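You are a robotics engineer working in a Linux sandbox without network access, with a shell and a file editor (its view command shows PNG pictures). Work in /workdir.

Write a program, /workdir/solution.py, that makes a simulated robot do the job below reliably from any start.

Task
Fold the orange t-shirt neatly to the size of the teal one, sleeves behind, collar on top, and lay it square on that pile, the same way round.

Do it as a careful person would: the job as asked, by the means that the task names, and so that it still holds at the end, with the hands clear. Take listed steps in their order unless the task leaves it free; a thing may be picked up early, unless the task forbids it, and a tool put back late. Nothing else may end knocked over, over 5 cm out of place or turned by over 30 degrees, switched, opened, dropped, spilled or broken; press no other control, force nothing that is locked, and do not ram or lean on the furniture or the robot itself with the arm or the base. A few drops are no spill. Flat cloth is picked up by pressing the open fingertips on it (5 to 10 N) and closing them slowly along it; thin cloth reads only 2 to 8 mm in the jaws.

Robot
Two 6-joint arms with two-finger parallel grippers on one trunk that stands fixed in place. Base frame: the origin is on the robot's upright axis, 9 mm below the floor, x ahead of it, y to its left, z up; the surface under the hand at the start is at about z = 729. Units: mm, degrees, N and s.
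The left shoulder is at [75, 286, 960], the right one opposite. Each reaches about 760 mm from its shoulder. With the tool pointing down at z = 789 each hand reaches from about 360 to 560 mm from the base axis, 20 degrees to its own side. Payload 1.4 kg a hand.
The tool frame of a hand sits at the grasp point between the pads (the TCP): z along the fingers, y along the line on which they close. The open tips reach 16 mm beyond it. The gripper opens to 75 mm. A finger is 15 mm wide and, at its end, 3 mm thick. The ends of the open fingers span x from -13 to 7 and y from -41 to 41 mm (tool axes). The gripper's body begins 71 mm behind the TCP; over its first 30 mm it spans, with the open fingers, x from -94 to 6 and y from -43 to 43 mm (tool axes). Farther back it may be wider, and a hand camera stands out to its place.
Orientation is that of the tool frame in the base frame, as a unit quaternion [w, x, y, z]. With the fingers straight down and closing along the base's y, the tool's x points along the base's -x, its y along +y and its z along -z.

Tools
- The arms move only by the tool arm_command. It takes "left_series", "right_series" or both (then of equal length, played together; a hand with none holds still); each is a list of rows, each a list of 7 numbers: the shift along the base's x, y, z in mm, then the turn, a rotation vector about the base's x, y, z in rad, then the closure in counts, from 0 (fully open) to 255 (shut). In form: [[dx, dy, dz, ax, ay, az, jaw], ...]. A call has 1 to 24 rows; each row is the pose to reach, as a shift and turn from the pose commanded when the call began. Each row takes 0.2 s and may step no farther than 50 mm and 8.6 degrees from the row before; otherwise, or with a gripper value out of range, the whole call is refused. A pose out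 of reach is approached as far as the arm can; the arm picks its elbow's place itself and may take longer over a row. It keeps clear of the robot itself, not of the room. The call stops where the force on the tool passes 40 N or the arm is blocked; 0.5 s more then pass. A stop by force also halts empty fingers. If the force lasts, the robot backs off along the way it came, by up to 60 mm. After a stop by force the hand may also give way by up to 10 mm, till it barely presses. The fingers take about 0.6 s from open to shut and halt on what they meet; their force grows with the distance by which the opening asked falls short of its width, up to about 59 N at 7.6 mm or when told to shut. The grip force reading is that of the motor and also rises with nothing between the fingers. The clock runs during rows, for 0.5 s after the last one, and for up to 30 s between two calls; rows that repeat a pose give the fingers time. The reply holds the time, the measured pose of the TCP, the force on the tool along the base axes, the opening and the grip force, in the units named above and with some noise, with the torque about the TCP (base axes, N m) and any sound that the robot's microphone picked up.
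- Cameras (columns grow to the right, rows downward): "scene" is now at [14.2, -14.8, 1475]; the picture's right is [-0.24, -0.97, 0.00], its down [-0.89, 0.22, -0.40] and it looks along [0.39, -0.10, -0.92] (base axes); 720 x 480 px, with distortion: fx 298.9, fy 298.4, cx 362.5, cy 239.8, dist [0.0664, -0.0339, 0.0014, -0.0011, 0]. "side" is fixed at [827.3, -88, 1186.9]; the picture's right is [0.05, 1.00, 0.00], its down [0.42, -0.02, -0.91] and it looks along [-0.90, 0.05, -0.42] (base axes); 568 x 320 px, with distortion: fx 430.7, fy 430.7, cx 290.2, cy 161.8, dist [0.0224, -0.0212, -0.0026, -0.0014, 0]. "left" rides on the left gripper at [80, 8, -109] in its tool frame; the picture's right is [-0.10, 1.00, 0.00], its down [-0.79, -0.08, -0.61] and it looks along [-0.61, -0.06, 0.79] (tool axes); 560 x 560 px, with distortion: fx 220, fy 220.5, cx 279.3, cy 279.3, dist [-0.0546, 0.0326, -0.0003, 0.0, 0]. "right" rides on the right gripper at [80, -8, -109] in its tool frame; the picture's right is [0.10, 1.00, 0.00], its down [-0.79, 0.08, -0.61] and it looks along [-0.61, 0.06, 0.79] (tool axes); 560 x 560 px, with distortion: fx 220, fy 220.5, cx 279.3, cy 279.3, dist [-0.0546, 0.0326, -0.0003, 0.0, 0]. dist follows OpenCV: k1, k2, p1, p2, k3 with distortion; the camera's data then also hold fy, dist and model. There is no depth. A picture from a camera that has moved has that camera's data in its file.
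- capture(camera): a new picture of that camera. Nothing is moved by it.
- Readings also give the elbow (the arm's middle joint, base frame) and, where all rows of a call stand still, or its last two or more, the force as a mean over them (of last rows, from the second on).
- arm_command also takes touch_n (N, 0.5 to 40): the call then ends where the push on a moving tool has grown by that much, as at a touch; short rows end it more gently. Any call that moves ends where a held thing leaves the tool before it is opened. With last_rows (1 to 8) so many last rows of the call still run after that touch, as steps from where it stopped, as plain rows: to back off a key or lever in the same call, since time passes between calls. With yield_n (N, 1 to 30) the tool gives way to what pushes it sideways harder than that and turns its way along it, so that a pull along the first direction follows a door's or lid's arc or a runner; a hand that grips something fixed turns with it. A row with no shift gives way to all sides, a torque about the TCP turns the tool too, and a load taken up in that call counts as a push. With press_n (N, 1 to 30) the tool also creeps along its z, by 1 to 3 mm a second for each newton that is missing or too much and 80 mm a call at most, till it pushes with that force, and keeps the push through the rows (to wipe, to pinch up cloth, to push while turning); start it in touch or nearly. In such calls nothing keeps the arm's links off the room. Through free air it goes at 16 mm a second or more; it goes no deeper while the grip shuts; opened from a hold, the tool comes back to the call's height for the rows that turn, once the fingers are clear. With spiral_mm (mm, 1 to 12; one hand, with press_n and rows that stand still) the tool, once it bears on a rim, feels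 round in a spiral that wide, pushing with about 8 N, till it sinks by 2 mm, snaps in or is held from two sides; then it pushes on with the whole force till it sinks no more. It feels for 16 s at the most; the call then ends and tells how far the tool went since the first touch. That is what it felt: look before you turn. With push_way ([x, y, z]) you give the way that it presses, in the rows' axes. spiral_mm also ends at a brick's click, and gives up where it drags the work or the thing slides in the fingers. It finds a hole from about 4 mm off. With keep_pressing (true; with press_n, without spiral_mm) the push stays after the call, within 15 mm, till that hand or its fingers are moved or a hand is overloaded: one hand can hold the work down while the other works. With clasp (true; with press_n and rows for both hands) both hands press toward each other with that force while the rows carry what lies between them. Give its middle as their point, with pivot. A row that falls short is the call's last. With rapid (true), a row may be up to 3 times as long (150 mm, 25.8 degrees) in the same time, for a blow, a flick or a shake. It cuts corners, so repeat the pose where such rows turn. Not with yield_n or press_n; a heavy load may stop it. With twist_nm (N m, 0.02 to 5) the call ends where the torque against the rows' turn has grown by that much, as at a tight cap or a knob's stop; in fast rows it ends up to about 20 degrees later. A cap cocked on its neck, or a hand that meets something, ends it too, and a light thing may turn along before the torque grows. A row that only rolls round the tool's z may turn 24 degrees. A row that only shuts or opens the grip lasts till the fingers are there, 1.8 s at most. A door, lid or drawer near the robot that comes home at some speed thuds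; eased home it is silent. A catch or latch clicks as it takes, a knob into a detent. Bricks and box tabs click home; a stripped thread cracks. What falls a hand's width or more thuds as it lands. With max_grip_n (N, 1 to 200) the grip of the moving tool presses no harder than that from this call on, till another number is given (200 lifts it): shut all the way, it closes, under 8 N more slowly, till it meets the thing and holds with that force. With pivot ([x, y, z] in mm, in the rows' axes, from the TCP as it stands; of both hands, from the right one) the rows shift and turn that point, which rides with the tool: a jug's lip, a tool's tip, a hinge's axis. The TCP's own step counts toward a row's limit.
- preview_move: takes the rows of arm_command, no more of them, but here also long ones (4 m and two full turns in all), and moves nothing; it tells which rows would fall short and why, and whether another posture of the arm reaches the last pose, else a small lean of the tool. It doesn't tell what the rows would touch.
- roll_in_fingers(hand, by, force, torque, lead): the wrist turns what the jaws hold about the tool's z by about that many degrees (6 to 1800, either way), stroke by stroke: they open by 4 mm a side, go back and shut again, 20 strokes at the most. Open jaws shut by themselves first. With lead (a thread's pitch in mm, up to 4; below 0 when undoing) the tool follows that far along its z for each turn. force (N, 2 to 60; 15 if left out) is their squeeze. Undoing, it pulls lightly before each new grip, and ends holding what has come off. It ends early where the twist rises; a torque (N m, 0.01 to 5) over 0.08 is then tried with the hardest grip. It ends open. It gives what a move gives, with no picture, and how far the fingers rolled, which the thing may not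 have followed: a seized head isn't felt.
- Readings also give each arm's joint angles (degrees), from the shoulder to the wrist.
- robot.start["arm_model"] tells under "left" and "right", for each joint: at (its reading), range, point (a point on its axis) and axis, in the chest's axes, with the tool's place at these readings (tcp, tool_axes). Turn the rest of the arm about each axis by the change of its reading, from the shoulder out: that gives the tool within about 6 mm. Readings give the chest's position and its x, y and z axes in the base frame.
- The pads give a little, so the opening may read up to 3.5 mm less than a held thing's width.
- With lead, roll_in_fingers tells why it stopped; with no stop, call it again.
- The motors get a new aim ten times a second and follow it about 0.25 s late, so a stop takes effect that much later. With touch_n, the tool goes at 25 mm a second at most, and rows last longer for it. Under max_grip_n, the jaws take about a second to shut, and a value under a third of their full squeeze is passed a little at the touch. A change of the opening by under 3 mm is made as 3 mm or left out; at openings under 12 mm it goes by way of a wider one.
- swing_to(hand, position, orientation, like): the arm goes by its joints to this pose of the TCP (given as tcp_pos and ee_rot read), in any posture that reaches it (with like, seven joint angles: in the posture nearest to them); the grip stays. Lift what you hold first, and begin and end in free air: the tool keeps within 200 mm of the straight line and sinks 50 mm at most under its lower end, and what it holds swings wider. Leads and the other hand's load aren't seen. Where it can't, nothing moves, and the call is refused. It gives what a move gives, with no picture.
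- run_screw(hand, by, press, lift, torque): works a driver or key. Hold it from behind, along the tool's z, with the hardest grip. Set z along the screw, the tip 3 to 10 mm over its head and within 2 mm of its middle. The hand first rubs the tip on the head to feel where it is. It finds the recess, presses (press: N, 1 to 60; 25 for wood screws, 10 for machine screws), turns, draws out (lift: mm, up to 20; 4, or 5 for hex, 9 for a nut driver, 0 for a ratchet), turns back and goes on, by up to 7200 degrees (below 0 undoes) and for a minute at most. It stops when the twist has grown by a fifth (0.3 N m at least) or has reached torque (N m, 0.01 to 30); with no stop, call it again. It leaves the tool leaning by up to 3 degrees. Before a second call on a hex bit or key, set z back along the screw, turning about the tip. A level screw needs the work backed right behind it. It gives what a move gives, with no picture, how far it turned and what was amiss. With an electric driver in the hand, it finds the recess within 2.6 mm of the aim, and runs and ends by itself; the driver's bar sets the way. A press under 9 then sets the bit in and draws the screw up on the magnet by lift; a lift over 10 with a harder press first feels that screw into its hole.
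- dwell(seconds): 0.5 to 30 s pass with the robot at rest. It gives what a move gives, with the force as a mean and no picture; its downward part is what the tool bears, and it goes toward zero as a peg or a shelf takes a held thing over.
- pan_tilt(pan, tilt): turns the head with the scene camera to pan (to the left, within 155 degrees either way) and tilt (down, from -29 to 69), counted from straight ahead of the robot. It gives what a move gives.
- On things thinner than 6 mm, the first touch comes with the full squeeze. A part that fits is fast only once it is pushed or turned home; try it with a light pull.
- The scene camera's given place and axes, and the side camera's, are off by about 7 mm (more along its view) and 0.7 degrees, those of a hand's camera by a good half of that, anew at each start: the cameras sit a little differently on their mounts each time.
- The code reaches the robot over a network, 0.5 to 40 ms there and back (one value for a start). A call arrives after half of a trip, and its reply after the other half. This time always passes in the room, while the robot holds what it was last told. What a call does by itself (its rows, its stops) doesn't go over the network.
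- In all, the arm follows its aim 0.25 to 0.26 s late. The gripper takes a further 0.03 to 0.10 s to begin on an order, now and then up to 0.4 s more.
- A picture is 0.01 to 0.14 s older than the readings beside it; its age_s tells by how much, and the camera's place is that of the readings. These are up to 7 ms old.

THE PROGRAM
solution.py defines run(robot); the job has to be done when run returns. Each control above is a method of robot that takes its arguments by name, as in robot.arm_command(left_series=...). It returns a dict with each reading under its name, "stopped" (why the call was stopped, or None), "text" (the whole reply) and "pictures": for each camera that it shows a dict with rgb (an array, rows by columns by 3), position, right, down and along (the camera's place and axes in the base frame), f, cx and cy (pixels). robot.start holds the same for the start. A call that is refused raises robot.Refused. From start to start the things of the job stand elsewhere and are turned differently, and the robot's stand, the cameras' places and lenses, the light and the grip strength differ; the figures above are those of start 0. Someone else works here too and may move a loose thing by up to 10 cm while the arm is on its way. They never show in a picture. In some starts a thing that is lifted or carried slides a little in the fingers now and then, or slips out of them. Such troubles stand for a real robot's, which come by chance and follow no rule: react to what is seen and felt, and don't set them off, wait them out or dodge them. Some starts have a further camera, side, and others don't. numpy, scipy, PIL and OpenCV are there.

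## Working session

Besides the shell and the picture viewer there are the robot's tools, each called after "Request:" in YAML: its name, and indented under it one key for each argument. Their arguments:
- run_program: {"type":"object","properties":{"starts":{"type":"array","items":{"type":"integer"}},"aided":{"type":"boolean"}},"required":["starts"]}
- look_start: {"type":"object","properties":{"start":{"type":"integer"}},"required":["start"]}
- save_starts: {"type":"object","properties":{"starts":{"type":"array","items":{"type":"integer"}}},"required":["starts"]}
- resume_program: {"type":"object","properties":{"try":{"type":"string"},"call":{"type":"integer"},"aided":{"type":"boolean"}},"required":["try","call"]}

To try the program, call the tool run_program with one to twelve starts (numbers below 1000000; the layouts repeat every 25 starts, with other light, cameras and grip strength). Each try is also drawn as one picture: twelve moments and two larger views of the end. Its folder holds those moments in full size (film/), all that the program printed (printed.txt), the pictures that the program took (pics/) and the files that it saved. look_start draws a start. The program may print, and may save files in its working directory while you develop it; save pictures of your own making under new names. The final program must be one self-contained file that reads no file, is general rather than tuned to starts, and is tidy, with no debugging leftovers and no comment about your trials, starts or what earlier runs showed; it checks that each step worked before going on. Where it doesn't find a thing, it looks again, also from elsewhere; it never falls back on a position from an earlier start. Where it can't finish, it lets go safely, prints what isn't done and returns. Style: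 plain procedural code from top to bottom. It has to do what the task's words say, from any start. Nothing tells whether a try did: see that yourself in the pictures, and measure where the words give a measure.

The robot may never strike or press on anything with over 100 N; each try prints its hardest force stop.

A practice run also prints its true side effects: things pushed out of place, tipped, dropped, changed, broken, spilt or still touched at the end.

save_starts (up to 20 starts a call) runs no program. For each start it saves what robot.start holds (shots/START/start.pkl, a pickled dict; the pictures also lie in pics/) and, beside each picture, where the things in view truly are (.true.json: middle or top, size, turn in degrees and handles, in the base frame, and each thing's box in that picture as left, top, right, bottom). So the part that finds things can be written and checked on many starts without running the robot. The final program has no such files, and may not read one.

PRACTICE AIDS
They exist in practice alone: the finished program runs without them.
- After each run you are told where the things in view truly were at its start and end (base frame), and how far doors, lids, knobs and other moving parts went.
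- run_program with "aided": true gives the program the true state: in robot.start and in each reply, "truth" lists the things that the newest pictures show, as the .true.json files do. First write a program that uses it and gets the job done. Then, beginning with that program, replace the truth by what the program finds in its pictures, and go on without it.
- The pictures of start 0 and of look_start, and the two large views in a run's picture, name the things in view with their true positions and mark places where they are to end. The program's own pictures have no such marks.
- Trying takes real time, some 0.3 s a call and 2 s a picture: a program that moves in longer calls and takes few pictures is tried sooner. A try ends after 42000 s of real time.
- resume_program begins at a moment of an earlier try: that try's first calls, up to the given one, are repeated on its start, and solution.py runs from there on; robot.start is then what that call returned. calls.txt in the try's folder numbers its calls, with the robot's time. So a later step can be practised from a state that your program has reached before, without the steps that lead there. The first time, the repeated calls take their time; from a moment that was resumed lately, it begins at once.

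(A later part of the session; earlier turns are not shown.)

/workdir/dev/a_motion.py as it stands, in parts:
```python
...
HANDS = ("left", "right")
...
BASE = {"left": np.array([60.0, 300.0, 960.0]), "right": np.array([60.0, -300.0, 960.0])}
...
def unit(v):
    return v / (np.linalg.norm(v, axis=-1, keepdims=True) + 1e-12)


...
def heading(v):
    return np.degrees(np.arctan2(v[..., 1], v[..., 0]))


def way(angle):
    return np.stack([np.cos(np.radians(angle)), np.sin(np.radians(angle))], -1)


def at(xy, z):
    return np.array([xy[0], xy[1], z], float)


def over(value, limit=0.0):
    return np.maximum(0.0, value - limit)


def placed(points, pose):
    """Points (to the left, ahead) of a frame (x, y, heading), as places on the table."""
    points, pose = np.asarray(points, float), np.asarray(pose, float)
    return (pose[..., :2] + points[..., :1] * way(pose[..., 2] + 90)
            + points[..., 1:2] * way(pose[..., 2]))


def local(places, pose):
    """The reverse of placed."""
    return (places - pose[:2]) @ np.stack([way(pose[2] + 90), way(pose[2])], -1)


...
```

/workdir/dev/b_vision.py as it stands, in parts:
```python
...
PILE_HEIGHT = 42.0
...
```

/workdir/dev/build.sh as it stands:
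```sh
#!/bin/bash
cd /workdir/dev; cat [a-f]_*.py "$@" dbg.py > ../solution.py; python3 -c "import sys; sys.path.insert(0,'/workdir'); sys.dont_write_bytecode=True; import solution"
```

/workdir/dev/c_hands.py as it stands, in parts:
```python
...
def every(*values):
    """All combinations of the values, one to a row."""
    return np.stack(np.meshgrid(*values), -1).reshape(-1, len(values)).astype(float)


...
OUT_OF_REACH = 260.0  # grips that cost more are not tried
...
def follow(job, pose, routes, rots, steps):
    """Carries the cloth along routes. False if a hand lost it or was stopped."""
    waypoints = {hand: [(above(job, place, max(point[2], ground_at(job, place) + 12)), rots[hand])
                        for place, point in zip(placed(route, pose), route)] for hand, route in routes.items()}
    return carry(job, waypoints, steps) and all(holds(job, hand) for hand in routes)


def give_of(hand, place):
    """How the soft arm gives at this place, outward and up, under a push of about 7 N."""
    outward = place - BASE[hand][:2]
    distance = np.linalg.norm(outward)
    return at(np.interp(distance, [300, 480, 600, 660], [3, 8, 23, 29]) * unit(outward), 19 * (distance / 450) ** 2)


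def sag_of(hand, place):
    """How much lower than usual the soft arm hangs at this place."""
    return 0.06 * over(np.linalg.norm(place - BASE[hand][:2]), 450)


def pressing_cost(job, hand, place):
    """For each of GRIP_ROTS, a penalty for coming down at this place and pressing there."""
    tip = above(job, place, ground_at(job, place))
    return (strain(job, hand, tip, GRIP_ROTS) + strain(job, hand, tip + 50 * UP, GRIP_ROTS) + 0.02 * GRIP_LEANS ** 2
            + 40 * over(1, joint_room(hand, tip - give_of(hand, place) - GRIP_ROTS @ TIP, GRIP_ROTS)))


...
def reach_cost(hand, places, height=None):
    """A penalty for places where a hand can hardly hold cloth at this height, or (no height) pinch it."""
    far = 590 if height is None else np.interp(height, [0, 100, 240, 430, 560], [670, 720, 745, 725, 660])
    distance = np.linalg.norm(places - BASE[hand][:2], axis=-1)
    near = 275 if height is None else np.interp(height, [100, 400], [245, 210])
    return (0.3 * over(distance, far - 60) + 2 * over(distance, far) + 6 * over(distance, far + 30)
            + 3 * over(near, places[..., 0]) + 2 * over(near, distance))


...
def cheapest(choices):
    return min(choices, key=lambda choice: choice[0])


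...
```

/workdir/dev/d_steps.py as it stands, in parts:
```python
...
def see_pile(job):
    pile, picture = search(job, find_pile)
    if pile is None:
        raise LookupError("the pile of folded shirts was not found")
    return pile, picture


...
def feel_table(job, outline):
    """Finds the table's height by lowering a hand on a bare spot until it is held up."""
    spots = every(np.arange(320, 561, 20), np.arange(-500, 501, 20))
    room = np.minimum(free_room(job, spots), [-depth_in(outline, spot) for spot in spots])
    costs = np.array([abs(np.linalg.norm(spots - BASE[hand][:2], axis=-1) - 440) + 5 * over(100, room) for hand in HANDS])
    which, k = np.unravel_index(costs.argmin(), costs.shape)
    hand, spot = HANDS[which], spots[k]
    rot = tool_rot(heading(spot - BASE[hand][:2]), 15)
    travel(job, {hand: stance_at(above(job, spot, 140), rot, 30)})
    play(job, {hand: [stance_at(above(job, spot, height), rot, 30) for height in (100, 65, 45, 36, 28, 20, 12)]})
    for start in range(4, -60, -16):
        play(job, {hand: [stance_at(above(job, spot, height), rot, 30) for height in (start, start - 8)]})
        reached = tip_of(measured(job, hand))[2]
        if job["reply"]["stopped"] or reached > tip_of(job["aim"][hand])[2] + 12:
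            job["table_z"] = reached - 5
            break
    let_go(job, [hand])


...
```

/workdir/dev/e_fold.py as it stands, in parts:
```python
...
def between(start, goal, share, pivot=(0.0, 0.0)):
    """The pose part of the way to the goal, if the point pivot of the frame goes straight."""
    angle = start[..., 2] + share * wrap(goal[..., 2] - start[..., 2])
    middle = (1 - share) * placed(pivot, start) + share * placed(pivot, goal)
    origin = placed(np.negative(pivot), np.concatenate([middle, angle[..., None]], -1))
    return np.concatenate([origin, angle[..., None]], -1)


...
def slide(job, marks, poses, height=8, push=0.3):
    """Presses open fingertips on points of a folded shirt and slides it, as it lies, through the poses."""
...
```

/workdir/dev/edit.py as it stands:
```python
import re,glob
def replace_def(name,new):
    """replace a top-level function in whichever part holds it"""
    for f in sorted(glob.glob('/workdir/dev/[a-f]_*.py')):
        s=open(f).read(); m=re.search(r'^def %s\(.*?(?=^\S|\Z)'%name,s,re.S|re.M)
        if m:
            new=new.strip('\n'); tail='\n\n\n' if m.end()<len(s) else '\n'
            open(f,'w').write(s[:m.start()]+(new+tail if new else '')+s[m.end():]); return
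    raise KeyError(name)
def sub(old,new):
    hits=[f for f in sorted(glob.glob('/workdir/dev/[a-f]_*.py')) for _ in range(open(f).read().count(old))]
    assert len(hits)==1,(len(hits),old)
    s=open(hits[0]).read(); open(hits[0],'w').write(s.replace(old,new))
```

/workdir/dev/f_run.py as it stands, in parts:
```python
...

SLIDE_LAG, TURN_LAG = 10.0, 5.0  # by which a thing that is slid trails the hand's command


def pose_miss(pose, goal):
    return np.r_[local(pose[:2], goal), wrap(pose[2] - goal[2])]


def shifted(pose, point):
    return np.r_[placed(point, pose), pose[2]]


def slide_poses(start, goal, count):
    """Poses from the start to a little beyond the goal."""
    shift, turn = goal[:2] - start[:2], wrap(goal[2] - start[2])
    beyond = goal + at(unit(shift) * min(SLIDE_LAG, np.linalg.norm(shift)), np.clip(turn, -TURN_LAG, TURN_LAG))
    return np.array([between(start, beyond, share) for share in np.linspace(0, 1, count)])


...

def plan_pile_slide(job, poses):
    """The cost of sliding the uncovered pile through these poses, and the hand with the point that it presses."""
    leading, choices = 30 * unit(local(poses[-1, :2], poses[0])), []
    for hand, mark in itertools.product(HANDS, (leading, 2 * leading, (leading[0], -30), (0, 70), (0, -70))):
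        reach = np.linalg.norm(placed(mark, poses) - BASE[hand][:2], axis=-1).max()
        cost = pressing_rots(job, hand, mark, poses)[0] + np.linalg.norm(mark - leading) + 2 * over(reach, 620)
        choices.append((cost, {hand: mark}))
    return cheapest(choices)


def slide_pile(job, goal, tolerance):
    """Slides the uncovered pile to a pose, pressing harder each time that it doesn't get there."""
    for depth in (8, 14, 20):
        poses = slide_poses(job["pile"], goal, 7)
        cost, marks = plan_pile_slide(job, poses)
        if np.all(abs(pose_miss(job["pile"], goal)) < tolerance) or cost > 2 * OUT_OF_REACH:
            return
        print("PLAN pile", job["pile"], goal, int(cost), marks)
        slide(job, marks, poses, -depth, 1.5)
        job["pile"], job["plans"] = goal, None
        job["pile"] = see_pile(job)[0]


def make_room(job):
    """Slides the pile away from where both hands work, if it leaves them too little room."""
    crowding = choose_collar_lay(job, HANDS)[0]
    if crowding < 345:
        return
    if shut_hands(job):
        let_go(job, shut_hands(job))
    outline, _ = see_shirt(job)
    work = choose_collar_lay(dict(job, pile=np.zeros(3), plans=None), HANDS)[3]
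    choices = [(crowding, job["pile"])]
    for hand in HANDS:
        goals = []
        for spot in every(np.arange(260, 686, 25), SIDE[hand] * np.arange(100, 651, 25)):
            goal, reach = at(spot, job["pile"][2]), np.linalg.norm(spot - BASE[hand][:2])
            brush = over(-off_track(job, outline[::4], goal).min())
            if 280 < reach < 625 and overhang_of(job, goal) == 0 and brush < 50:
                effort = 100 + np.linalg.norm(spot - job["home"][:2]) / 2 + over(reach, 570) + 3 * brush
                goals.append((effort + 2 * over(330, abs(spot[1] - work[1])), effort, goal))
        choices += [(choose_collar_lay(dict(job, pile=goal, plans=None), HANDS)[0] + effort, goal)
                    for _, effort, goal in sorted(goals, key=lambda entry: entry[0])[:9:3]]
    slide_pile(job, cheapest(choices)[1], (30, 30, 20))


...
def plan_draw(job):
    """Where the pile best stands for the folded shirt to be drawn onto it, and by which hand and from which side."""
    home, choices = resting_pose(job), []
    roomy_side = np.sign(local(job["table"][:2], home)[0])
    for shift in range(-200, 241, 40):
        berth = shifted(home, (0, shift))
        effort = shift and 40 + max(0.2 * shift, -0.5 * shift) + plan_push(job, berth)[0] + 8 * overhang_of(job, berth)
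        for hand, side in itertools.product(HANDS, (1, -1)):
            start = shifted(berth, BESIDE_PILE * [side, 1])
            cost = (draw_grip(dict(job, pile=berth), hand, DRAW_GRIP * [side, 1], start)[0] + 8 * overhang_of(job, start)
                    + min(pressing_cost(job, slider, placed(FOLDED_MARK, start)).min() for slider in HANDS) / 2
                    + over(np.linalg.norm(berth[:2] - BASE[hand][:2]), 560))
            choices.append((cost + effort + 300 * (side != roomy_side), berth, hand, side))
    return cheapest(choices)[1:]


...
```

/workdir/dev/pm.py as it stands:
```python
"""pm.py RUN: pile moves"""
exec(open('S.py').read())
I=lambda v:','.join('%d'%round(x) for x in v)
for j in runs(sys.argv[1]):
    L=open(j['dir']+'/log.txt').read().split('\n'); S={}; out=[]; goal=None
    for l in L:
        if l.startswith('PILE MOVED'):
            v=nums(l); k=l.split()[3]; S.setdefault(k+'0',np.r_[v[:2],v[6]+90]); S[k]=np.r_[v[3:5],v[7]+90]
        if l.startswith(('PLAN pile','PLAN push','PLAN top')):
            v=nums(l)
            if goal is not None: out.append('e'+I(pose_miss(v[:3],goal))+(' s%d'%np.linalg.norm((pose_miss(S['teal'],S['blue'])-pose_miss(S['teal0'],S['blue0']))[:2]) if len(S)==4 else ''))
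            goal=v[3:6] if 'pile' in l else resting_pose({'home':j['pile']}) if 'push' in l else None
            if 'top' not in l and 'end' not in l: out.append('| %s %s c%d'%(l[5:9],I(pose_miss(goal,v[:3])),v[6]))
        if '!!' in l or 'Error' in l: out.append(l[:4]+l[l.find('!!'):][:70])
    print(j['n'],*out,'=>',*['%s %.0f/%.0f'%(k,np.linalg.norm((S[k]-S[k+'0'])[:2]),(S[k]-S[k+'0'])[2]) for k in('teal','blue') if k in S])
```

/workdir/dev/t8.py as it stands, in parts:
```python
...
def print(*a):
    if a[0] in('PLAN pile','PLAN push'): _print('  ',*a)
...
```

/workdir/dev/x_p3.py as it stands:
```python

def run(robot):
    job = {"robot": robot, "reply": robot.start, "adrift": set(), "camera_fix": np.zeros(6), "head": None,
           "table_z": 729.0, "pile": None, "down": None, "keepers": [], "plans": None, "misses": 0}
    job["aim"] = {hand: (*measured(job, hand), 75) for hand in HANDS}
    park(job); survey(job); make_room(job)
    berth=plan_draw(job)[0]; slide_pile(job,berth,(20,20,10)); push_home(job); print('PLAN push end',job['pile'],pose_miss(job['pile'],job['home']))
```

Request:
run_program:
  starts: [412,416,420,419,394,395,391,387]
  aided: true

```text
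start 412: the program ran to its end; ended at 93 s after 49 calls; force stops 0; side effects: none; picture: runs/071_start412/film.png
truly, at the start (base frame, mm): orange t-shirt middle [381.0, 243.0, 756.0], its own corners (two of the hem, then the upper outer ends) [[348.0, 226.0, 728.0], [395.0, 223.0, 728.0], [450.0, 182.0, 727.0], [339.0, 329.0, 727.0]], the middle of its top edge [433.0, 282.0, 728.0], 20% lying open; folded teal t-shirt middle [473.0, -75.0, 757.0], turned -112.0 degrees; folded blue t-shirt middle [472.0, -69.0, 736.0], turned -115.0 degrees
truly, at the end (base frame, mm): orange t-shirt middle [381.0, 243.0, 756.0], its own corners (two of the hem, then the upper outer ends) [[348.0, 226.0, 728.0], [395.0, 223.0, 728.0], [450.0, 182.0, 727.0], [339.0, 329.0, 727.0]], the middle of its top edge [433.0, 282.0, 728.0], 20% lying open

start 416: the program ran to its end; ended at 137 s after 66 calls; force stops 0; side effects: none; picture: runs/071_start416/film.png
truly, at the start (base frame, mm): orange t-shirt middle [381.0, 139.0, 756.0], its own corners (two of the hem, then the upper outer ends) [[349.0, 122.0, 728.0], [396.0, 119.0, 728.0], [451.0, 79.0, 727.0], [338.0, 224.0, 727.0]], the middle of its top edge [433.0, 179.0, 728.0], 21% lying open
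truly, at the end (base frame, mm): orange t-shirt middle [381.0, 139.0, 756.0], its own corners (two of the hem, then the upper outer ends) [[349.0, 122.0, 728.0], [396.0, 119.0, 728.0], [451.0, 79.0, 727.0], [338.0, 224.0, 727.0]], the middle of its top edge [433.0, 179.0, 728.0], 21% lying open

start 420: the program ran to its end; ended at 178 s after 81 calls; force stops 1, the hardest at 85 N; side effects: none; picture: runs/071_start420/film.png
truly, at the start (base frame, mm): orange t-shirt middle [311.0, 167.0, 741.0], its own corners (two of the hem, then the upper outer ends) [[299.0, 132.0, 712.0], [335.0, 162.0, 712.0], [403.0, 169.0, 712.0], [222.0, 201.0, 712.0]], the middle of its top edge [322.0, 231.0, 712.0], 21% lying open; folded teal t-shirt middle [661.0, 78.0, 742.0], turned -55.0 degrees; folded blue t-shirt middle [657.0, 78.0, 721.0], turned -58.0 degrees
truly, at the end (base frame, mm): orange t-shirt middle [311.0, 167.0, 741.0], its own corners (two of the hem, then the upper outer ends) [[299.0, 132.0, 712.0], [335.0, 162.0, 712.0], [403.0, 169.0, 712.0], [222.0, 201.0, 712.0]], the middle of its top edge [322.0, 231.0, 712.0], 21% lying open

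start 419: the program ran to its end; ended at 157 s after 74 calls; force stops 0; side effects: none; picture: runs/071_start419/film.png
truly, at the start (base frame, mm): orange t-shirt middle [437.0, 367.0, 741.0], its own corners (two of the hem, then the upper outer ends) [[419.0, 335.0, 712.0], [460.0, 359.0, 712.0], [527.0, 356.0, 712.0], [354.0, 415.0, 712.0]], the middle of its top edge [458.0, 429.0, 712.0], 21% lying open
truly, at the end (base frame, mm): orange t-shirt middle [412.0, 285.0, 736.0], its own corners (two of the hem, then the upper outer ends) [[388.0, 300.0, 712.0], [426.0, 260.0, 712.0], [416.0, 107.0, 712.0], [429.0, 400.0, 712.0]], the middle of its top edge [514.0, 272.0, 717.0], 28% lying open

start 394: the program ran to its end; ended at 166 s after 85 calls; force stops 3, the hardest at 94 N; side effects: none; picture: runs/071_start394/film.png
truly, at the start (base frame, mm): orange t-shirt middle [437.0, 367.0, 744.0], its own corners (two of the hem, then the upper outer ends) [[419.0, 335.0, 715.0], [460.0, 359.0, 715.0], [527.0, 356.0, 715.0], [354.0, 415.0, 715.0]], the middle of its top edge [458.0, 429.0, 715.0], 21% lying open
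truly, at the end (base frame, mm): orange t-shirt middle [436.0, 367.0, 744.0], its own corners (two of the hem, then the upper outer ends) [[419.0, 335.0, 715.0], [460.0, 359.0, 715.0], [523.0, 353.0, 715.0], [354.0, 415.0, 715.0]], the middle of its top edge [458.0, 429.0, 715.0], 20% lying open

start 395: the program ran to its end; ended at 141 s after 66 calls; force stops 0; side effects: none; picture: runs/071_start395/film.png
truly, at the start (base frame, mm): orange t-shirt middle [311.0, 167.0, 756.0], its own corners (two of the hem, then the upper outer ends) [[299.0, 132.0, 727.0], [335.0, 162.0, 727.0], [403.0, 169.0, 727.0], [222.0, 201.0, 727.0]], the middle of its top edge [322.0, 231.0, 727.0], 21% lying open; folded teal t-shirt middle [661.0, 78.0, 757.0], turned -55.0 degrees; folded blue t-shirt middle [657.0, 78.0, 736.0], turned -58.0 degrees
truly, at the end (base frame, mm): orange t-shirt middle [311.0, 167.0, 756.0], its own corners (two of the hem, then the upper outer ends) [[299.0, 132.0, 727.0], [335.0, 162.0, 727.0], [403.0, 169.0, 727.0], [222.0, 201.0, 727.0]], the middle of its top edge [322.0, 231.0, 727.0], 21% lying open

start 391: the program ran to its end; ended at 130 s after 68 calls; force stops 1, the hardest at 55 N; side effects: none; picture: runs/071_start391/film.png
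truly, at the start (base frame, mm): orange t-shirt middle [381.0, 139.0, 746.0], its own corners (two of the hem, then the upper outer ends) [[349.0, 122.0, 718.0], [396.0, 119.0, 718.0], [451.0, 79.0, 717.0], [338.0, 224.0, 717.0]], the middle of its top edge [433.0, 179.0, 718.0], 21% lying open
truly, at the end (base frame, mm): orange t-shirt middle [381.0, 139.0, 746.0], its own corners (two of the hem, then the upper outer ends) [[349.0, 122.0, 718.0], [396.0, 119.0, 718.0], [451.0, 79.0, 717.0], [338.0, 224.0, 717.0]], the middle of its top edge [433.0, 179.0, 718.0], 21% lying open

start 387: the program ran to its end; ended at 93 s after 50 calls; force stops 0; side effects: none; picture: runs/071_start387/film.png
truly, at the start (base frame, mm): orange t-shirt middle [381.0, 243.0, 746.0], its own corners (two of the hem, then the upper outer ends) [[348.0, 226.0, 718.0], [395.0, 223.0, 718.0], [450.0, 182.0, 717.0], [339.0, 329.0, 717.0]], the middle of its top edge [433.0, 282.0, 718.0], 20% lying open; folded teal t-shirt middle [473.0, -75.0, 747.0], turned -112.0 degrees; folded blue t-shirt middle [472.0, -69.0, 726.0], turned -115.0 degrees
truly, at the end (base frame, mm): orange t-shirt middle [381.0, 243.0, 746.0], its own corners (two of the hem, then the upper outer ends) [[348.0, 226.0, 718.0], [395.0, 223.0, 718.0], [450.0, 182.0, 717.0], [339.0, 329.0, 717.0]], the middle of its top edge [433.0, 282.0, 718.0], 20% lying open
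```

```bash
cd /workdir/dev && python3 pm.py 071
```

```text
387 | pile -250,115,0 c0 e3,-7,0 s0 | pile 249,-106,-1 c0 e-1,9,0 s1 => teal 9/0 blue 9/0
391 | pile -139,-130,0 c60 e76,19,9 s6 | pile -72,-31,-9 c7 #46 !! stopped in row 20 (right hand): the force on the tool passed its li e50,30,6 s4 | pile -47,-35,-6 c8 e-6,3,-4 s3 | pile 143,-42,3 c3 e-2,13,4 s2 | push -10,147,-4 c0 e3,1,-3 s10 => teal 4/-2 blue 9/2
394 | pile 327,126,0 c65 e-75,-40,-24 s5 | pile 84,6,24 c22 #48 !! stopped in row 18 (left hand): the force on the tool passed its lim e-70,-12,-19 s6 | pile 70,-11,19 c18 e-71,8,-20 s5 | pile -340,-191,20 c25 #60 !! stopped in row 21 (left hand): the force on the tool passed its lim e239,287,-14 s6 | pile -299,-223,14 c25 #67 !! stopped in row 21 (left hand): the force on the tool passed its lim e206,282,-13 s6 | pile -265,-226,13 c30 e68,58,-6 s1 | push -57,109,6 c9 e29,-5,8 s3 => teal 30/7 blue 28/9
395 | pile -210,-141,0 c102 e209,145,1 s1 | pile -206,-150,-1 c110 e68,5,11 s15 | pile -65,-18,-11 c23 e-3,-1,0 s16 | pile 213,-57,0 c6 e-5,11,2 s15 | push -2,189,-2 c1 e-16,-12,-4 s12 => teal 21/-5 blue 14/-4
412 | pile -250,114,0 c0 e-1,-6,1 s1 | pile 253,-104,-1 c0 e1,8,2 s2 => teal 8/1 blue 8/2
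416 | pile -139,-132,0 c62 e142,136,2 s1 | pile -137,-140,-2 c62 e62,21,-3 s6 | pile -63,-18,3 c8 e44,7,-5 s14 | pile 91,-44,5 c4 e-1,10,6 s11 | push -13,150,-6 c0 e2,-1,-5 s13 => teal 1/-4 blue 14/2
419 | pile 327,124,0 c68 e-79,-39,-27 s5 | pile 88,-2,27 c19 e-57,-19,-28 s3 | pile 59,-10,28 c18 e-50,11,-26 s5 | pile -399,-176,27 c14 e4,24,2 s3 | pile -3,-24,-2 c1 e3,12,5 s4 | push -20,187,-5 c8 e-6,-12,2 s13 => teal 14/1 blue 27/1
420 | pile -209,-143,0 c106 e209,143,0 | pile -209,-144,0 c106 #47 !! stopped in row 23 (right hand): the force on the tool passed its li e208,148,2 s0 | pile -203,-155,-2 c116 e211,158,9 s3 | pile 34,-213,-9 c35 e0,215,9 s2 | pile 33,-213,-9 c36 e-3,218,7 s3 | pile 32,-215,-7 c44 e4,90,7 s4 | push -17,109,-7 c0 e14,-3,7 s5 => teal 15/7 blue 11/7
```

```bash
cd /workdir/dev && for n in 394 420 391; do grep -h "PLAN pile\|n24\|!!\|MOVED folded teal" ../runs/071_start$n/log.txt | sed 's/(the readings.*//; s/folded teal t-shirt//; s/the force on the tool passed its limit//' | cut -c1-150 | head -16; echo; done
```

```text
PLAN pile [709.96 157.93  33.52] [635.   500.    33.52] 65 {'left': (np.float64(27.97817888943939), -30)}
PILE MOVED  [714.0, 158.0, 745.0] [706.0, 231.0, 742.0] -57.0 -73.0
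#42 t62.9 arm_c n24 | l [640 311 759] F[-1 -4  7] w75.0
PILE MOVED  [706.0, 231.0, 742.0] [649.0, 419.0, 745.0] -73.0 -81.0
#43 t68.2 arm_c n24 | l [587 510 772] F[-7 -3  1] w75.0
PLAN pile [643.27 415.84   9.78] [635.   500.    33.52] 22 {'left': array([29.92,  2.18])}
PILE MOVED  [649.0, 419.0, 745.0] [670.0, 439.0, 744.0] -81.0 -76.0
#48 t79.7 arm_c n24 | l [623 511 748] F[2 1 1] w74.9 !! stopped in row 18 (left hand):  at 94 N 
PLAN pile [663.42 434.85  14.83] [635.   500.    33.52] 18 {'left': array([29.65, -4.56])}
PILE MOVED  [670.0, 439.0, 745.0] [674.0, 444.0, 743.0] -76.0 -75.0
#55 t94.1 arm_c n24 | l [603 519 746] F[-5 -5  5] w75.0
PILE MOVED  [674.0, 444.0, 743.0] [688.0, 450.0, 745.0] -75.0 -77.0
PLAN pile [680.74 445.25  13.73] [576.28  69.87  33.37] 25 {'left': array([-26.17, -14.67])}
PILE MOVED  [688.0, 450.0, 745.0] [692.0, 432.0, 745.0] -77.0 -71.0
#60 t110.4 arm_c n24 | l [648 331 754] F[ 2 -1  0] w75.0 !! stopped in row 21 (left hand):  at 65 N 
PLAN pile [684.44 426.79  19.84] [576.28  69.87  33.37] 25 {'left': array([-24.05, -17.93])}

PLAN pile [656.19  78.38  35.11] [ 660.   -175.     35.11] 106 {'right': (0, -70)}
#42 t67.0 arm_c n24 | r [ 583 -106  732] F[-8  1  5] w74.8
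PLAN pile [656.35  78.5   35.33] [ 660.   -175.     35.11] 106 {'right': (0, -70)}
PILE MOVED  [661.0, 78.0, 742.0] [666.0, 80.0, 742.0] -55.0 -53.0
#47 t83.8 arm_c n24 | r [597 -71 735] F[0 0 1] w75.0 !! stopped in row 23 (right hand):  at 85 N 
PLAN pile [661.5   80.59  36.91] [ 660.   -175.     35.11] 116 {'right': (0, -70)}
PILE MOVED  [666.0, 80.0, 742.0] [672.0, 88.0, 742.0] -53.0 -46.0
#54 t98.7 arm_c n24 | r [595 -85 732] F[-4  2  4] w74.8
#55 t104.0 arm_c n24 | r [ 596 -229  797] F[ 9  0 -1] w75.0
PLAN pile [668.48  88.29  44.54] [492.59 -36.78  35.13] 35 {'left': array([  4.76, -29.62])}
PILE MOVED  [672.0, 88.0, 742.0] [673.0, 87.0, 737.0] -46.0 -47.0
#60 t118.5 arm_c n24 | l [552  19 760] F[5 1 9] w75.0
PILE MOVED  [673.0, 87.0, 737.0] [673.0, 87.0, 742.0] -47.0 -46.0
PLAN pile [668.49  87.15  43.97] [492.59 -36.78  35.13] 36 {'left': array([  4.59, -29.65])}
PILE MOVED  [673.0, 87.0, 742.0] [677.0, 85.0, 741.0] -46.0 -48.0
#65 t135.7 arm_c n24 | l [526   4 729] F[ 2 -2  6] w75.0

PLAN pile [684.44 -24.8   20.1 ] [ 610.  -200.    20.1] 60 {'right': (0, -70)}
PILE MOVED  [687.0, -26.0, 747.0] [652.0, -65.0, 745.0] -71.0 -68.0
#41 t64.5 arm_c n24 | r [ 577 -158  766] F[3 4 8] w75.0
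PILE MOVED  [652.0, -65.0, 745.0] [603.0, -124.0, 747.0] -68.0 -61.0
PLAN pile [ 601.83 -122.2    29.33] [ 610.  -200.    20.1] 7 {'right': array([-27.55, -11.88])}
PILE MOVED  [603.0, -124.0, 747.0] [622.0, -144.0, 747.0] -61.0 -64.0
#46 t79.2 arm_c n24 | r [ 610 -242  756] F[0 0 0] w75.0 !! stopped in row 20 (right hand):  at 55 N 
PLAN pile [ 620.55 -142.92   26.01] [ 610.  -200.    20.1] 8 {'right': array([-24.12, -17.84])}
PILE MOVED  [622.0, -144.0, 747.0] [625.0, -197.0, 745.0] -64.0 -71.0
#53 t93.9 arm_c n24 | r [ 607 -228  771] F[-6  1  5] w75.0
PILE MOVED  [625.0, -197.0, 745.0] [617.0, -205.0, 747.0] -71.0 -74.0
PLAN pile [ 615.09 -204.78   16.6 ] [534.19 -79.59  20.03] 3 {'right': array([28.8, -8.4])}
PILE MOVED  [617.0, -205.0, 747.0] [563.0, -84.0, 745.0] -74.0 -70.0
#58 t109.7 arm_c n24 | r [528 -56 770] F[-4 -5  8] w74.8
PILE MOVED  [563.0, -84.0, 745.0] [549.0, -78.0, 747.0] -70.0 -66.0
PILE MOVED  [549.0, -78.0, 747.0] [688.0, -22.0, 747.0] -66.0 -73.0
```

```bash
cd /workdir/dev
python3 - <<'E'
from edit import *
replace_def('plan_pile_slide','''
def plan_pile_stroke(job, goal, push):
    """The cost of sliding the uncovered pile toward a pose, the hand with the point that it presses, and the poses.

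    Where fingers that slipped off the pile would hit the table, the stroke ends before they could.
    """
    pile, choices = job["pile"], []
    if min(reach_of(hand, pile[:2]) for hand in HANDS) > 630:
        goal = shifted(pile, (0, -100))
    shift = local(goal[:2], pile)
    for hand, mark in itertools.product(HANDS, PILE_MARKS):
        share, ends = 1.0, placed(mark, np.array([pile, goal]))
        if max(push * give_of(hand, place)[2] for place in ends) > PILE_HEIGHT - 12:
            share = min(1.0, *(over(SAFE_STROKE - np.sign(shift) * mark) / (abs(shift) + 1)))
        poses = slide_poses(pile, between(pile, goal, share), 5)
        cost = (max(pressing_cost(job, hand, place).min() + 2 * over(reach_of(hand, place), 620)
                    for place in placed(mark, poses[::4]))
                + np.linalg.norm(mark - 30 * unit(shift)) / 3 + abs(mark @ way(heading(shift) + 90)))
        choices.append((cost - min(share * np.linalg.norm(shift), 150) - 3 * min(share * np.linalg.norm(shift), 40),
                        {hand: mark}, poses))
    return cheapest(choices)
''')
replace_def('slide_pile','''
def slide_pile(job, goal, tolerance):
    """Slides the uncovered pile to a pose, stroke by stroke, pressing harder if it doesn't follow."""
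    push = 1.8
    for _ in range(9):
        if np.all(abs(pose_miss(job["pile"], goal)) < tolerance) or push > 2.7:
            return
        cost, marks, poses = plan_pile_stroke(job, goal, push)
        if cost > 2 * OUT_OF_REACH:
            return
        print("PLAN pile", job["pile"], poses[-1], int(cost), marks)
        slide(job, marks, poses, -6, push)
        job["pile"], job["plans"] = poses[-1], None
        job["pile"] = see_pile(job)[0]
        if np.linalg.norm(job["pile"][:2] - poses[0, :2]) < np.linalg.norm(job["pile"][:2] - poses[-1, :2]):
            push += 0.4
''')
sub('''by which a thing that is slid trails the hand's command
''','''by which a thing that is slid trails the hand's command
PILE_MARKS = every([-35, 0, 35], [-50, -25, 0, 30, 70])  # where the pile may be pressed to slide it
SAFE_STROKE = np.array([38.0, 75.0])  # how far from its middle the fingers may get if it doesn't follow
''')
sub('''def give_of(hand, place):
    """How the soft arm gives at this place, outward and up, under a push of about 7 N."""
    outward = place - BASE[hand][:2]
    distance = np.linalg.norm(outward)
    return at(np.interp(distance, [300, 480, 600, 660], [3, 8, 23, 29]) * unit(outward), 19 * (distance / 450) ** 2)
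''','''def reach_of(hand, places):
    return np.linalg.norm(places - BASE[hand][:2], axis=-1)


def give_of(hand, place):
    """How the soft arm gives at this place, outward and up, under a push of about 7 N."""
    reach, outward = reach_of(hand, place), unit(place - BASE[hand][:2])
    return at(np.interp(reach, [300, 480, 600, 660], [3, 8, 23, 29]) * outward, 19 * (reach / 450) ** 2)
''')
sub("over(np.linalg.norm(place - BASE[hand][:2]), 450)","over(reach_of(hand, place), 450)")
sub("    distance = np.linalg.norm(places - BASE[hand][:2], axis=-1)\n","    distance = reach_of(hand, places)\n")
sub("np.linalg.norm(spot - BASE[hand][:2])\n","reach_of(hand, spot)\n")
sub("over(np.linalg.norm(berth[:2] - BASE[hand][:2]), 560)","over(reach_of(hand, berth[:2]), 560)")
sub("abs(np.linalg.norm(spots - BASE[hand][:2], axis=-1) - 440)","abs(reach_of(hand, spots) - 440)")
sub("280 < reach < 625","280 < reach < 615")
E
python3 t8.py "[16,19,20,12,8,1,13]" | grep -v push | cut -c13-; ./build.sh x_res.py x_p3.py
```

```text
 [678.3 -25.9  20.2] [622.5 -46.4  20.2] -73 {'right': array([  0., -25.])}
 [622.5 -46.4  20.2] [ 617.  -135.6   20.2] -138 {'right': array([35.,  0.])}
 [ 617.  -135.6   20.2] [ 611.6 -224.4   20.2] -151 {'right': array([35.,  0.])}
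 [ 611.6 -224.4   20.2] [ 551.  -159.6   20.2] -155 {'right': array([-35.,   0.])}
 [ 551.  -159.6   20.2] [490.7 -95.1  20.2] -163 {'right': array([-35.,   0.])}

 [715.3 158.6  33.5] [665.7 125.8  33.5] -82 {'left': array([ 35., -25.])}
 [665.7 125.8  33.5] [616.1  93.   33.5] -143 {'left': array([  0., -25.])}
 [616.1  93.   33.5] [614.6 189.4  33.5] -161 {'left': array([-35., -25.])}
 [614.6 189.4  33.5] [613.2 285.7  33.5] -167 {'left': array([-35., -25.])}
 [613.2 285.7  33.5] [611.8 381.9  33.5] -175 {'left': array([-35., -25.])}
 [611.8 381.9  33.5] [610.3 477.7  33.5] -171 {'left': array([-35., -25.])}
 [610.3 477.7  33.5] [603.2 376.3  33.5] -165 {'left': array([35., 30.])}
 [603.2 376.3  33.5] [596.2 274.9  33.5] -179 {'left': array([35., 30.])}
 [596.2 274.9  33.5] [589.1 173.7  33.5] -181 {'left': array([35., 30.])}
 [589.1 173.7  33.5] [582.1  73.1  33.5] -178 {'left': array([35., 30.])}

 [658.1  77.9  35. ] [609.4  43.8  35. ] -135 {'left': array([  0., -25.])}
 [609.4  43.8  35. ] [629.3 -42.3  35. ] -114 {'left': array([35.,  0.])}
 [629.3 -42.3  35. ] [ 649.2 -128.1   35. ] -139 {'right': array([35.,  0.])}
 [ 649.2 -128.1   35. ] [ 660.4 -176.9   35. ] -132 {'right': array([0., 0.])}
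 [ 660.4 -176.9   35. ] [ 622.9 -145.3   35. ] -128 {'right': array([0., 0.])}
 [ 622.9 -145.3   35. ] [557.9 -90.5  35. ] -146 {'right': array([-35.,   0.])}
 [557.9 -90.5  35. ] [493.2 -35.9  35. ] -162 {'right': array([-35.,   0.])}

 [470.6 -74.8 -22.6] [ 459.6 -360.   -22.6] -190 {'right': array([-35., -50.])}
 [ 459.6 -360.   -22.6] [471.  -64.8 -22.6] -186 {'right': array([-35., -50.])}

 [ 154.4 -404.1  -29.4] [ 332.8 -486.9  -29.4] -251 {'right': array([ 0., 70.])}

 [ 264.2 -281.2  -29.6] [ 373.1 -324.4  -29.6] -221 {'right': array([ 0., 30.])}

 [ 216.  -332.7  -12.4] [ 334.  -351.5  -12.4] -227 {'right': array([ 0., 30.])}
```

```bash
cd /workdir/dev && python3 - <<'E'
from edit import *
sub("np.array([38.0, 75.0])","np.array([38.0, 65.0])")
sub("/ 3 + abs(mark @ way(heading(shift) + 90)))","/ 3 + 2 * abs(mark @ way(heading(shift) + 90)))")
E
./build.sh x_res.py x_p3.py; grep -c "38.0, 65.0" ../solution.py
```

```text
1
```

Request:
run_program:
  starts: [412,416,420,419,394,395,391,408]
  aided: true

```text
start 412: the program ran to its end; ended at 180 s after 90 calls; force stops 1, the hardest at 40 N; side effects: none; picture: runs/072_start412/film.png
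truly, at the start (base frame, mm): orange t-shirt middle [381.0, 243.0, 756.0], its own corners (two of the hem, then the upper outer ends) [[348.0, 226.0, 728.0], [395.0, 223.0, 728.0], [450.0, 182.0, 727.0], [339.0, 329.0, 727.0]], the middle of its top edge [433.0, 282.0, 728.0], 20% lying open; folded teal t-shirt middle [473.0, -75.0, 757.0], turned -112.0 degrees; folded blue t-shirt middle [472.0, -69.0, 736.0], turned -115.0 degrees
truly, at the end (base frame, mm): orange t-shirt middle [381.0, 243.0, 756.0], its own corners (two of the hem, then the upper outer ends) [[348.0, 226.0, 728.0], [395.0, 223.0, 728.0], [450.0, 182.0, 727.0], [339.0, 329.0, 727.0]], the middle of its top edge [433.0, 282.0, 728.0], 20% lying open

start 416: the program ran to its end; ended at 163 s after 76 calls; force stops 0; side effects: none; picture: runs/072_start416/film.png
truly, at the start (base frame, mm): orange t-shirt middle [381.0, 139.0, 756.0], its own corners (two of the hem, then the upper outer ends) [[349.0, 122.0, 728.0], [396.0, 119.0, 728.0], [451.0, 79.0, 727.0], [338.0, 224.0, 727.0]], the middle of its top edge [433.0, 179.0, 728.0], 21% lying open
truly, at the end (base frame, mm): orange t-shirt middle [381.0, 139.0, 756.0], its own corners (two of the hem, then the upper outer ends) [[349.0, 122.0, 728.0], [396.0, 119.0, 728.0], [451.0, 79.0, 727.0], [338.0, 224.0, 727.0]], the middle of its top edge [433.0, 179.0, 728.0], 21% lying open

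start 420: the program ran to its end; ended at 183 s after 80 calls; force stops 0; side effects: guest pile was pushed out of place; picture: runs/072_start420/film.png
truly, at the start (base frame, mm): orange t-shirt middle [311.0, 167.0, 741.0], its own corners (two of the hem, then the upper outer ends) [[299.0, 132.0, 712.0], [335.0, 162.0, 712.0], [403.0, 169.0, 712.0], [222.0, 201.0, 712.0]], the middle of its top edge [322.0, 231.0, 712.0], 21% lying open; folded teal t-shirt middle [661.0, 78.0, 742.0], turned -55.0 degrees; folded blue t-shirt middle [657.0, 78.0, 721.0], turned -58.0 degrees
truly, at the end (base frame, mm): orange t-shirt middle [311.0, 167.0, 741.0], its own corners (two of the hem, then the upper outer ends) [[299.0, 132.0, 712.0], [335.0, 162.0, 712.0], [403.0, 169.0, 712.0], [222.0, 201.0, 712.0]], the middle of its top edge [322.0, 231.0, 712.0], 21% lying open

start 419: the program ran to its end; ended at 149 s after 70 calls; force stops 0; side effects: none; picture: runs/072_start419/film.png
truly, at the start (base frame, mm): orange t-shirt middle [437.0, 367.0, 741.0], its own corners (two of the hem, then the upper outer ends) [[419.0, 335.0, 712.0], [460.0, 359.0, 712.0], [527.0, 356.0, 712.0], [354.0, 415.0, 712.0]], the middle of its top edge [458.0, 429.0, 712.0], 21% lying open
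truly, at the end (base frame, mm): orange t-shirt middle [437.0, 367.0, 741.0], its own corners (two of the hem, then the upper outer ends) [[419.0, 335.0, 712.0], [460.0, 359.0, 712.0], [527.0, 356.0, 712.0], [354.0, 415.0, 712.0]], the middle of its top edge [458.0, 429.0, 712.0], 21% lying open

start 394: the program ran to its end; ended at 150 s after 70 calls; force stops 0; side effects: none; picture: runs/072_start394/film.png
truly, at the start (base frame, mm): orange t-shirt middle [437.0, 367.0, 744.0], its own corners (two of the hem, then the upper outer ends) [[419.0, 335.0, 715.0], [460.0, 359.0, 715.0], [527.0, 356.0, 715.0], [354.0, 415.0, 715.0]], the middle of its top edge [458.0, 429.0, 715.0], 21% lying open
truly, at the end (base frame, mm): orange t-shirt middle [437.0, 367.0, 744.0], its own corners (two of the hem, then the upper outer ends) [[419.0, 335.0, 715.0], [460.0, 359.0, 715.0], [527.0, 356.0, 715.0], [354.0, 415.0, 715.0]], the middle of its top edge [458.0, 429.0, 715.0], 21% lying open

start 395: the program ran to its end; ended at 182 s after 79 calls; force stops 0; side effects: guest pile was pushed out of place; picture: runs/072_start395/film.png
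truly, at the start (base frame, mm): orange t-shirt middle [311.0, 167.0, 756.0], its own corners (two of the hem, then the upper outer ends) [[299.0, 132.0, 727.0], [335.0, 162.0, 727.0], [403.0, 169.0, 727.0], [222.0, 201.0, 727.0]], the middle of its top edge [322.0, 231.0, 727.0], 21% lying open; folded teal t-shirt middle [661.0, 78.0, 757.0], turned -55.0 degrees; folded blue t-shirt middle [657.0, 78.0, 736.0], turned -58.0 degrees
truly, at the end (base frame, mm): orange t-shirt middle [311.0, 167.0, 756.0], its own corners (two of the hem, then the upper outer ends) [[299.0, 132.0, 727.0], [335.0, 162.0, 727.0], [403.0, 169.0, 727.0], [222.0, 201.0, 727.0]], the middle of its top edge [322.0, 231.0, 727.0], 21% lying open

start 391: the program ran to its end; ended at 150 s after 69 calls; force stops 0; side effects: none; picture: runs/072_start391/film.png
truly, at the start (base frame, mm): orange t-shirt middle [381.0, 139.0, 746.0], its own corners (two of the hem, then the upper outer ends) [[349.0, 122.0, 718.0], [396.0, 119.0, 718.0], [451.0, 79.0, 717.0], [338.0, 224.0, 717.0]], the middle of its top edge [433.0, 179.0, 718.0], 21% lying open
truly, at the end (base frame, mm): orange t-shirt middle [381.0, 139.0, 746.0], its own corners (two of the hem, then the upper outer ends) [[349.0, 122.0, 718.0], [396.0, 119.0, 718.0], [451.0, 79.0, 717.0], [338.0, 224.0, 717.0]], the middle of its top edge [433.0, 179.0, 718.0], 21% lying open

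start 408: the program ran to its end; ended at 68 s after 48 calls; force stops 0; side effects: none; picture: runs/072_start408/film.png
truly, at the start (base frame, mm): orange t-shirt middle [364.0, -25.0, 743.0], its own corners (two of the hem, then the upper outer ends) [[332.0, -7.0, 715.0], [356.0, -48.0, 715.0], [352.0, -115.0, 714.0], [413.0, 57.0, 714.0]], the middle of its top edge [426.0, -46.0, 715.0], 20% lying open; folded teal t-shirt middle [150.0, -403.0, 744.0], turned -121.0 degrees; folded blue t-shirt middle [155.0, -396.0, 723.0], turned -123.0 degrees
truly, at the end (base frame, mm): orange t-shirt middle [364.0, -25.0, 743.0], its own corners (two of the hem, then the upper outer ends) [[332.0, -7.0, 715.0], [356.0, -48.0, 715.0], [352.0, -115.0, 714.0], [413.0, 57.0, 714.0]], the middle of its top edge [426.0, -46.0, 715.0], 20% lying open; folded teal t-shirt middle [182.0, -412.0, 744.0], turned -120.0 degrees; folded blue t-shirt middle [190.0, -409.0, 723.0], turned -120.0 degrees
```

```bash
cd /workdir/dev && python3 pm.py 072 | sed 's/pile //g; s/ c-\?[0-9]*//g'
```

```text
391 | 0,-50,0 e-2,41,0 s1 | 0,-50,0 e-1,44,0 s1 | 0,-50,0 e-2,50,3 s1 | 0,-50,0 e1,50,1 s2 | 0,-50,0 e1,41,-4 s0 | 0,-50,0 e-1,46,1 s0 => teal 27/0 blue 27/0
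394 | 0,-50,0 e-2,54,-2 s1 | 0,-50,0 e-5,53,-3 s4 | 0,-50,0 e-3,50,-3 s3 | 0,-50,0 e0,48,-1 s3 | 0,-50,0 e-1,50,-3 s5 | 0,-50,0 e-2,50,-3 s6 => teal 16/-14 blue 10/-13
395 | 0,-50,0 e5,23,4 s4 | -81,-50,-3 e6,38,4 s4 | 0,-50,0 e-3,46,-1 s4 | 0,-50,0 e-2,50,0 s5 | 0,-50,0 e-2,48,-5 s6 | 0,-50,0 e-1,52,1 s3 | 0,-50,0 e-2,50,0 s3 | 0,-50,0 e-1,48,-2 s5 | push 85,35,1 e-84,-36,-1 s5 => teal 92/-2 blue 87/4
408 | 16,196,0 e-11,-25,2 s0 | push 15,-145,-2 e-8,6,1 s5 => teal 33/1 blue 37/3
412 | -82,37,0 e10,-7,2 s1 | -190,81,-4 #46 !! stopped in row 7 (right hand): the force on the tool passed its lim e184,-94,4 s1 | -82,35,-1 e13,-12,5 s3 | -82,33,-6 e10,-7,4 s1 | -46,22,-5 e9,-11,6 s2 | 82,-28,-2 e-7,8,3 s1 | 82,-30,-4 e-10,8,0 s0 | 47,-22,0 e-10,9,1 s0 | 46,-25,-1 e-7,9,1 s1 | 34,-25,-3 e-7,13,0 s0 => teal 6/-1 blue 6/-1
416 | 0,-50,0 e-2,35,0 s0 | 0,-50,0 e-7,37,5 s3 | 0,-50,0 e-6,39,1 s4 | 0,-50,0 e-1,12,-1 s3 | 26,-74,-9 e-8,11,-1 s2 | 14,-30,7 e-10,14,-3 s1 | push 2,155,-1 e5,-3,3 s5 => teal 7/4 blue 12/5
419 | 0,-50,0 e3,50,-3 s2 | 0,-50,0 e-4,55,-2 s4 | 0,-50,0 e-5,51,-6 s5 | 0,-50,0 e4,46,-1 s8 | 0,-50,0 e2,48,0 s8 | 0,-50,0 e-2,55,-2 s7 => teal 7/-14 blue 7/-14
420 | 0,-50,0 e4,25,3 s2 | -81,-50,-2 e11,45,7 s5 | 0,-50,0 e1,46,1 s5 | 0,-50,0 e1,46,-1 s8 | 0,-50,0 e-1,48,-2 s3 | 0,-50,0 e-2,49,0 s3 | 0,-50,0 e-3,55,-3 s2 | 0,-50,0 e1,48,-1 s1 | push 71,34,-1 e-72,-33,1 s1 => teal 79/1 blue 78/1
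```

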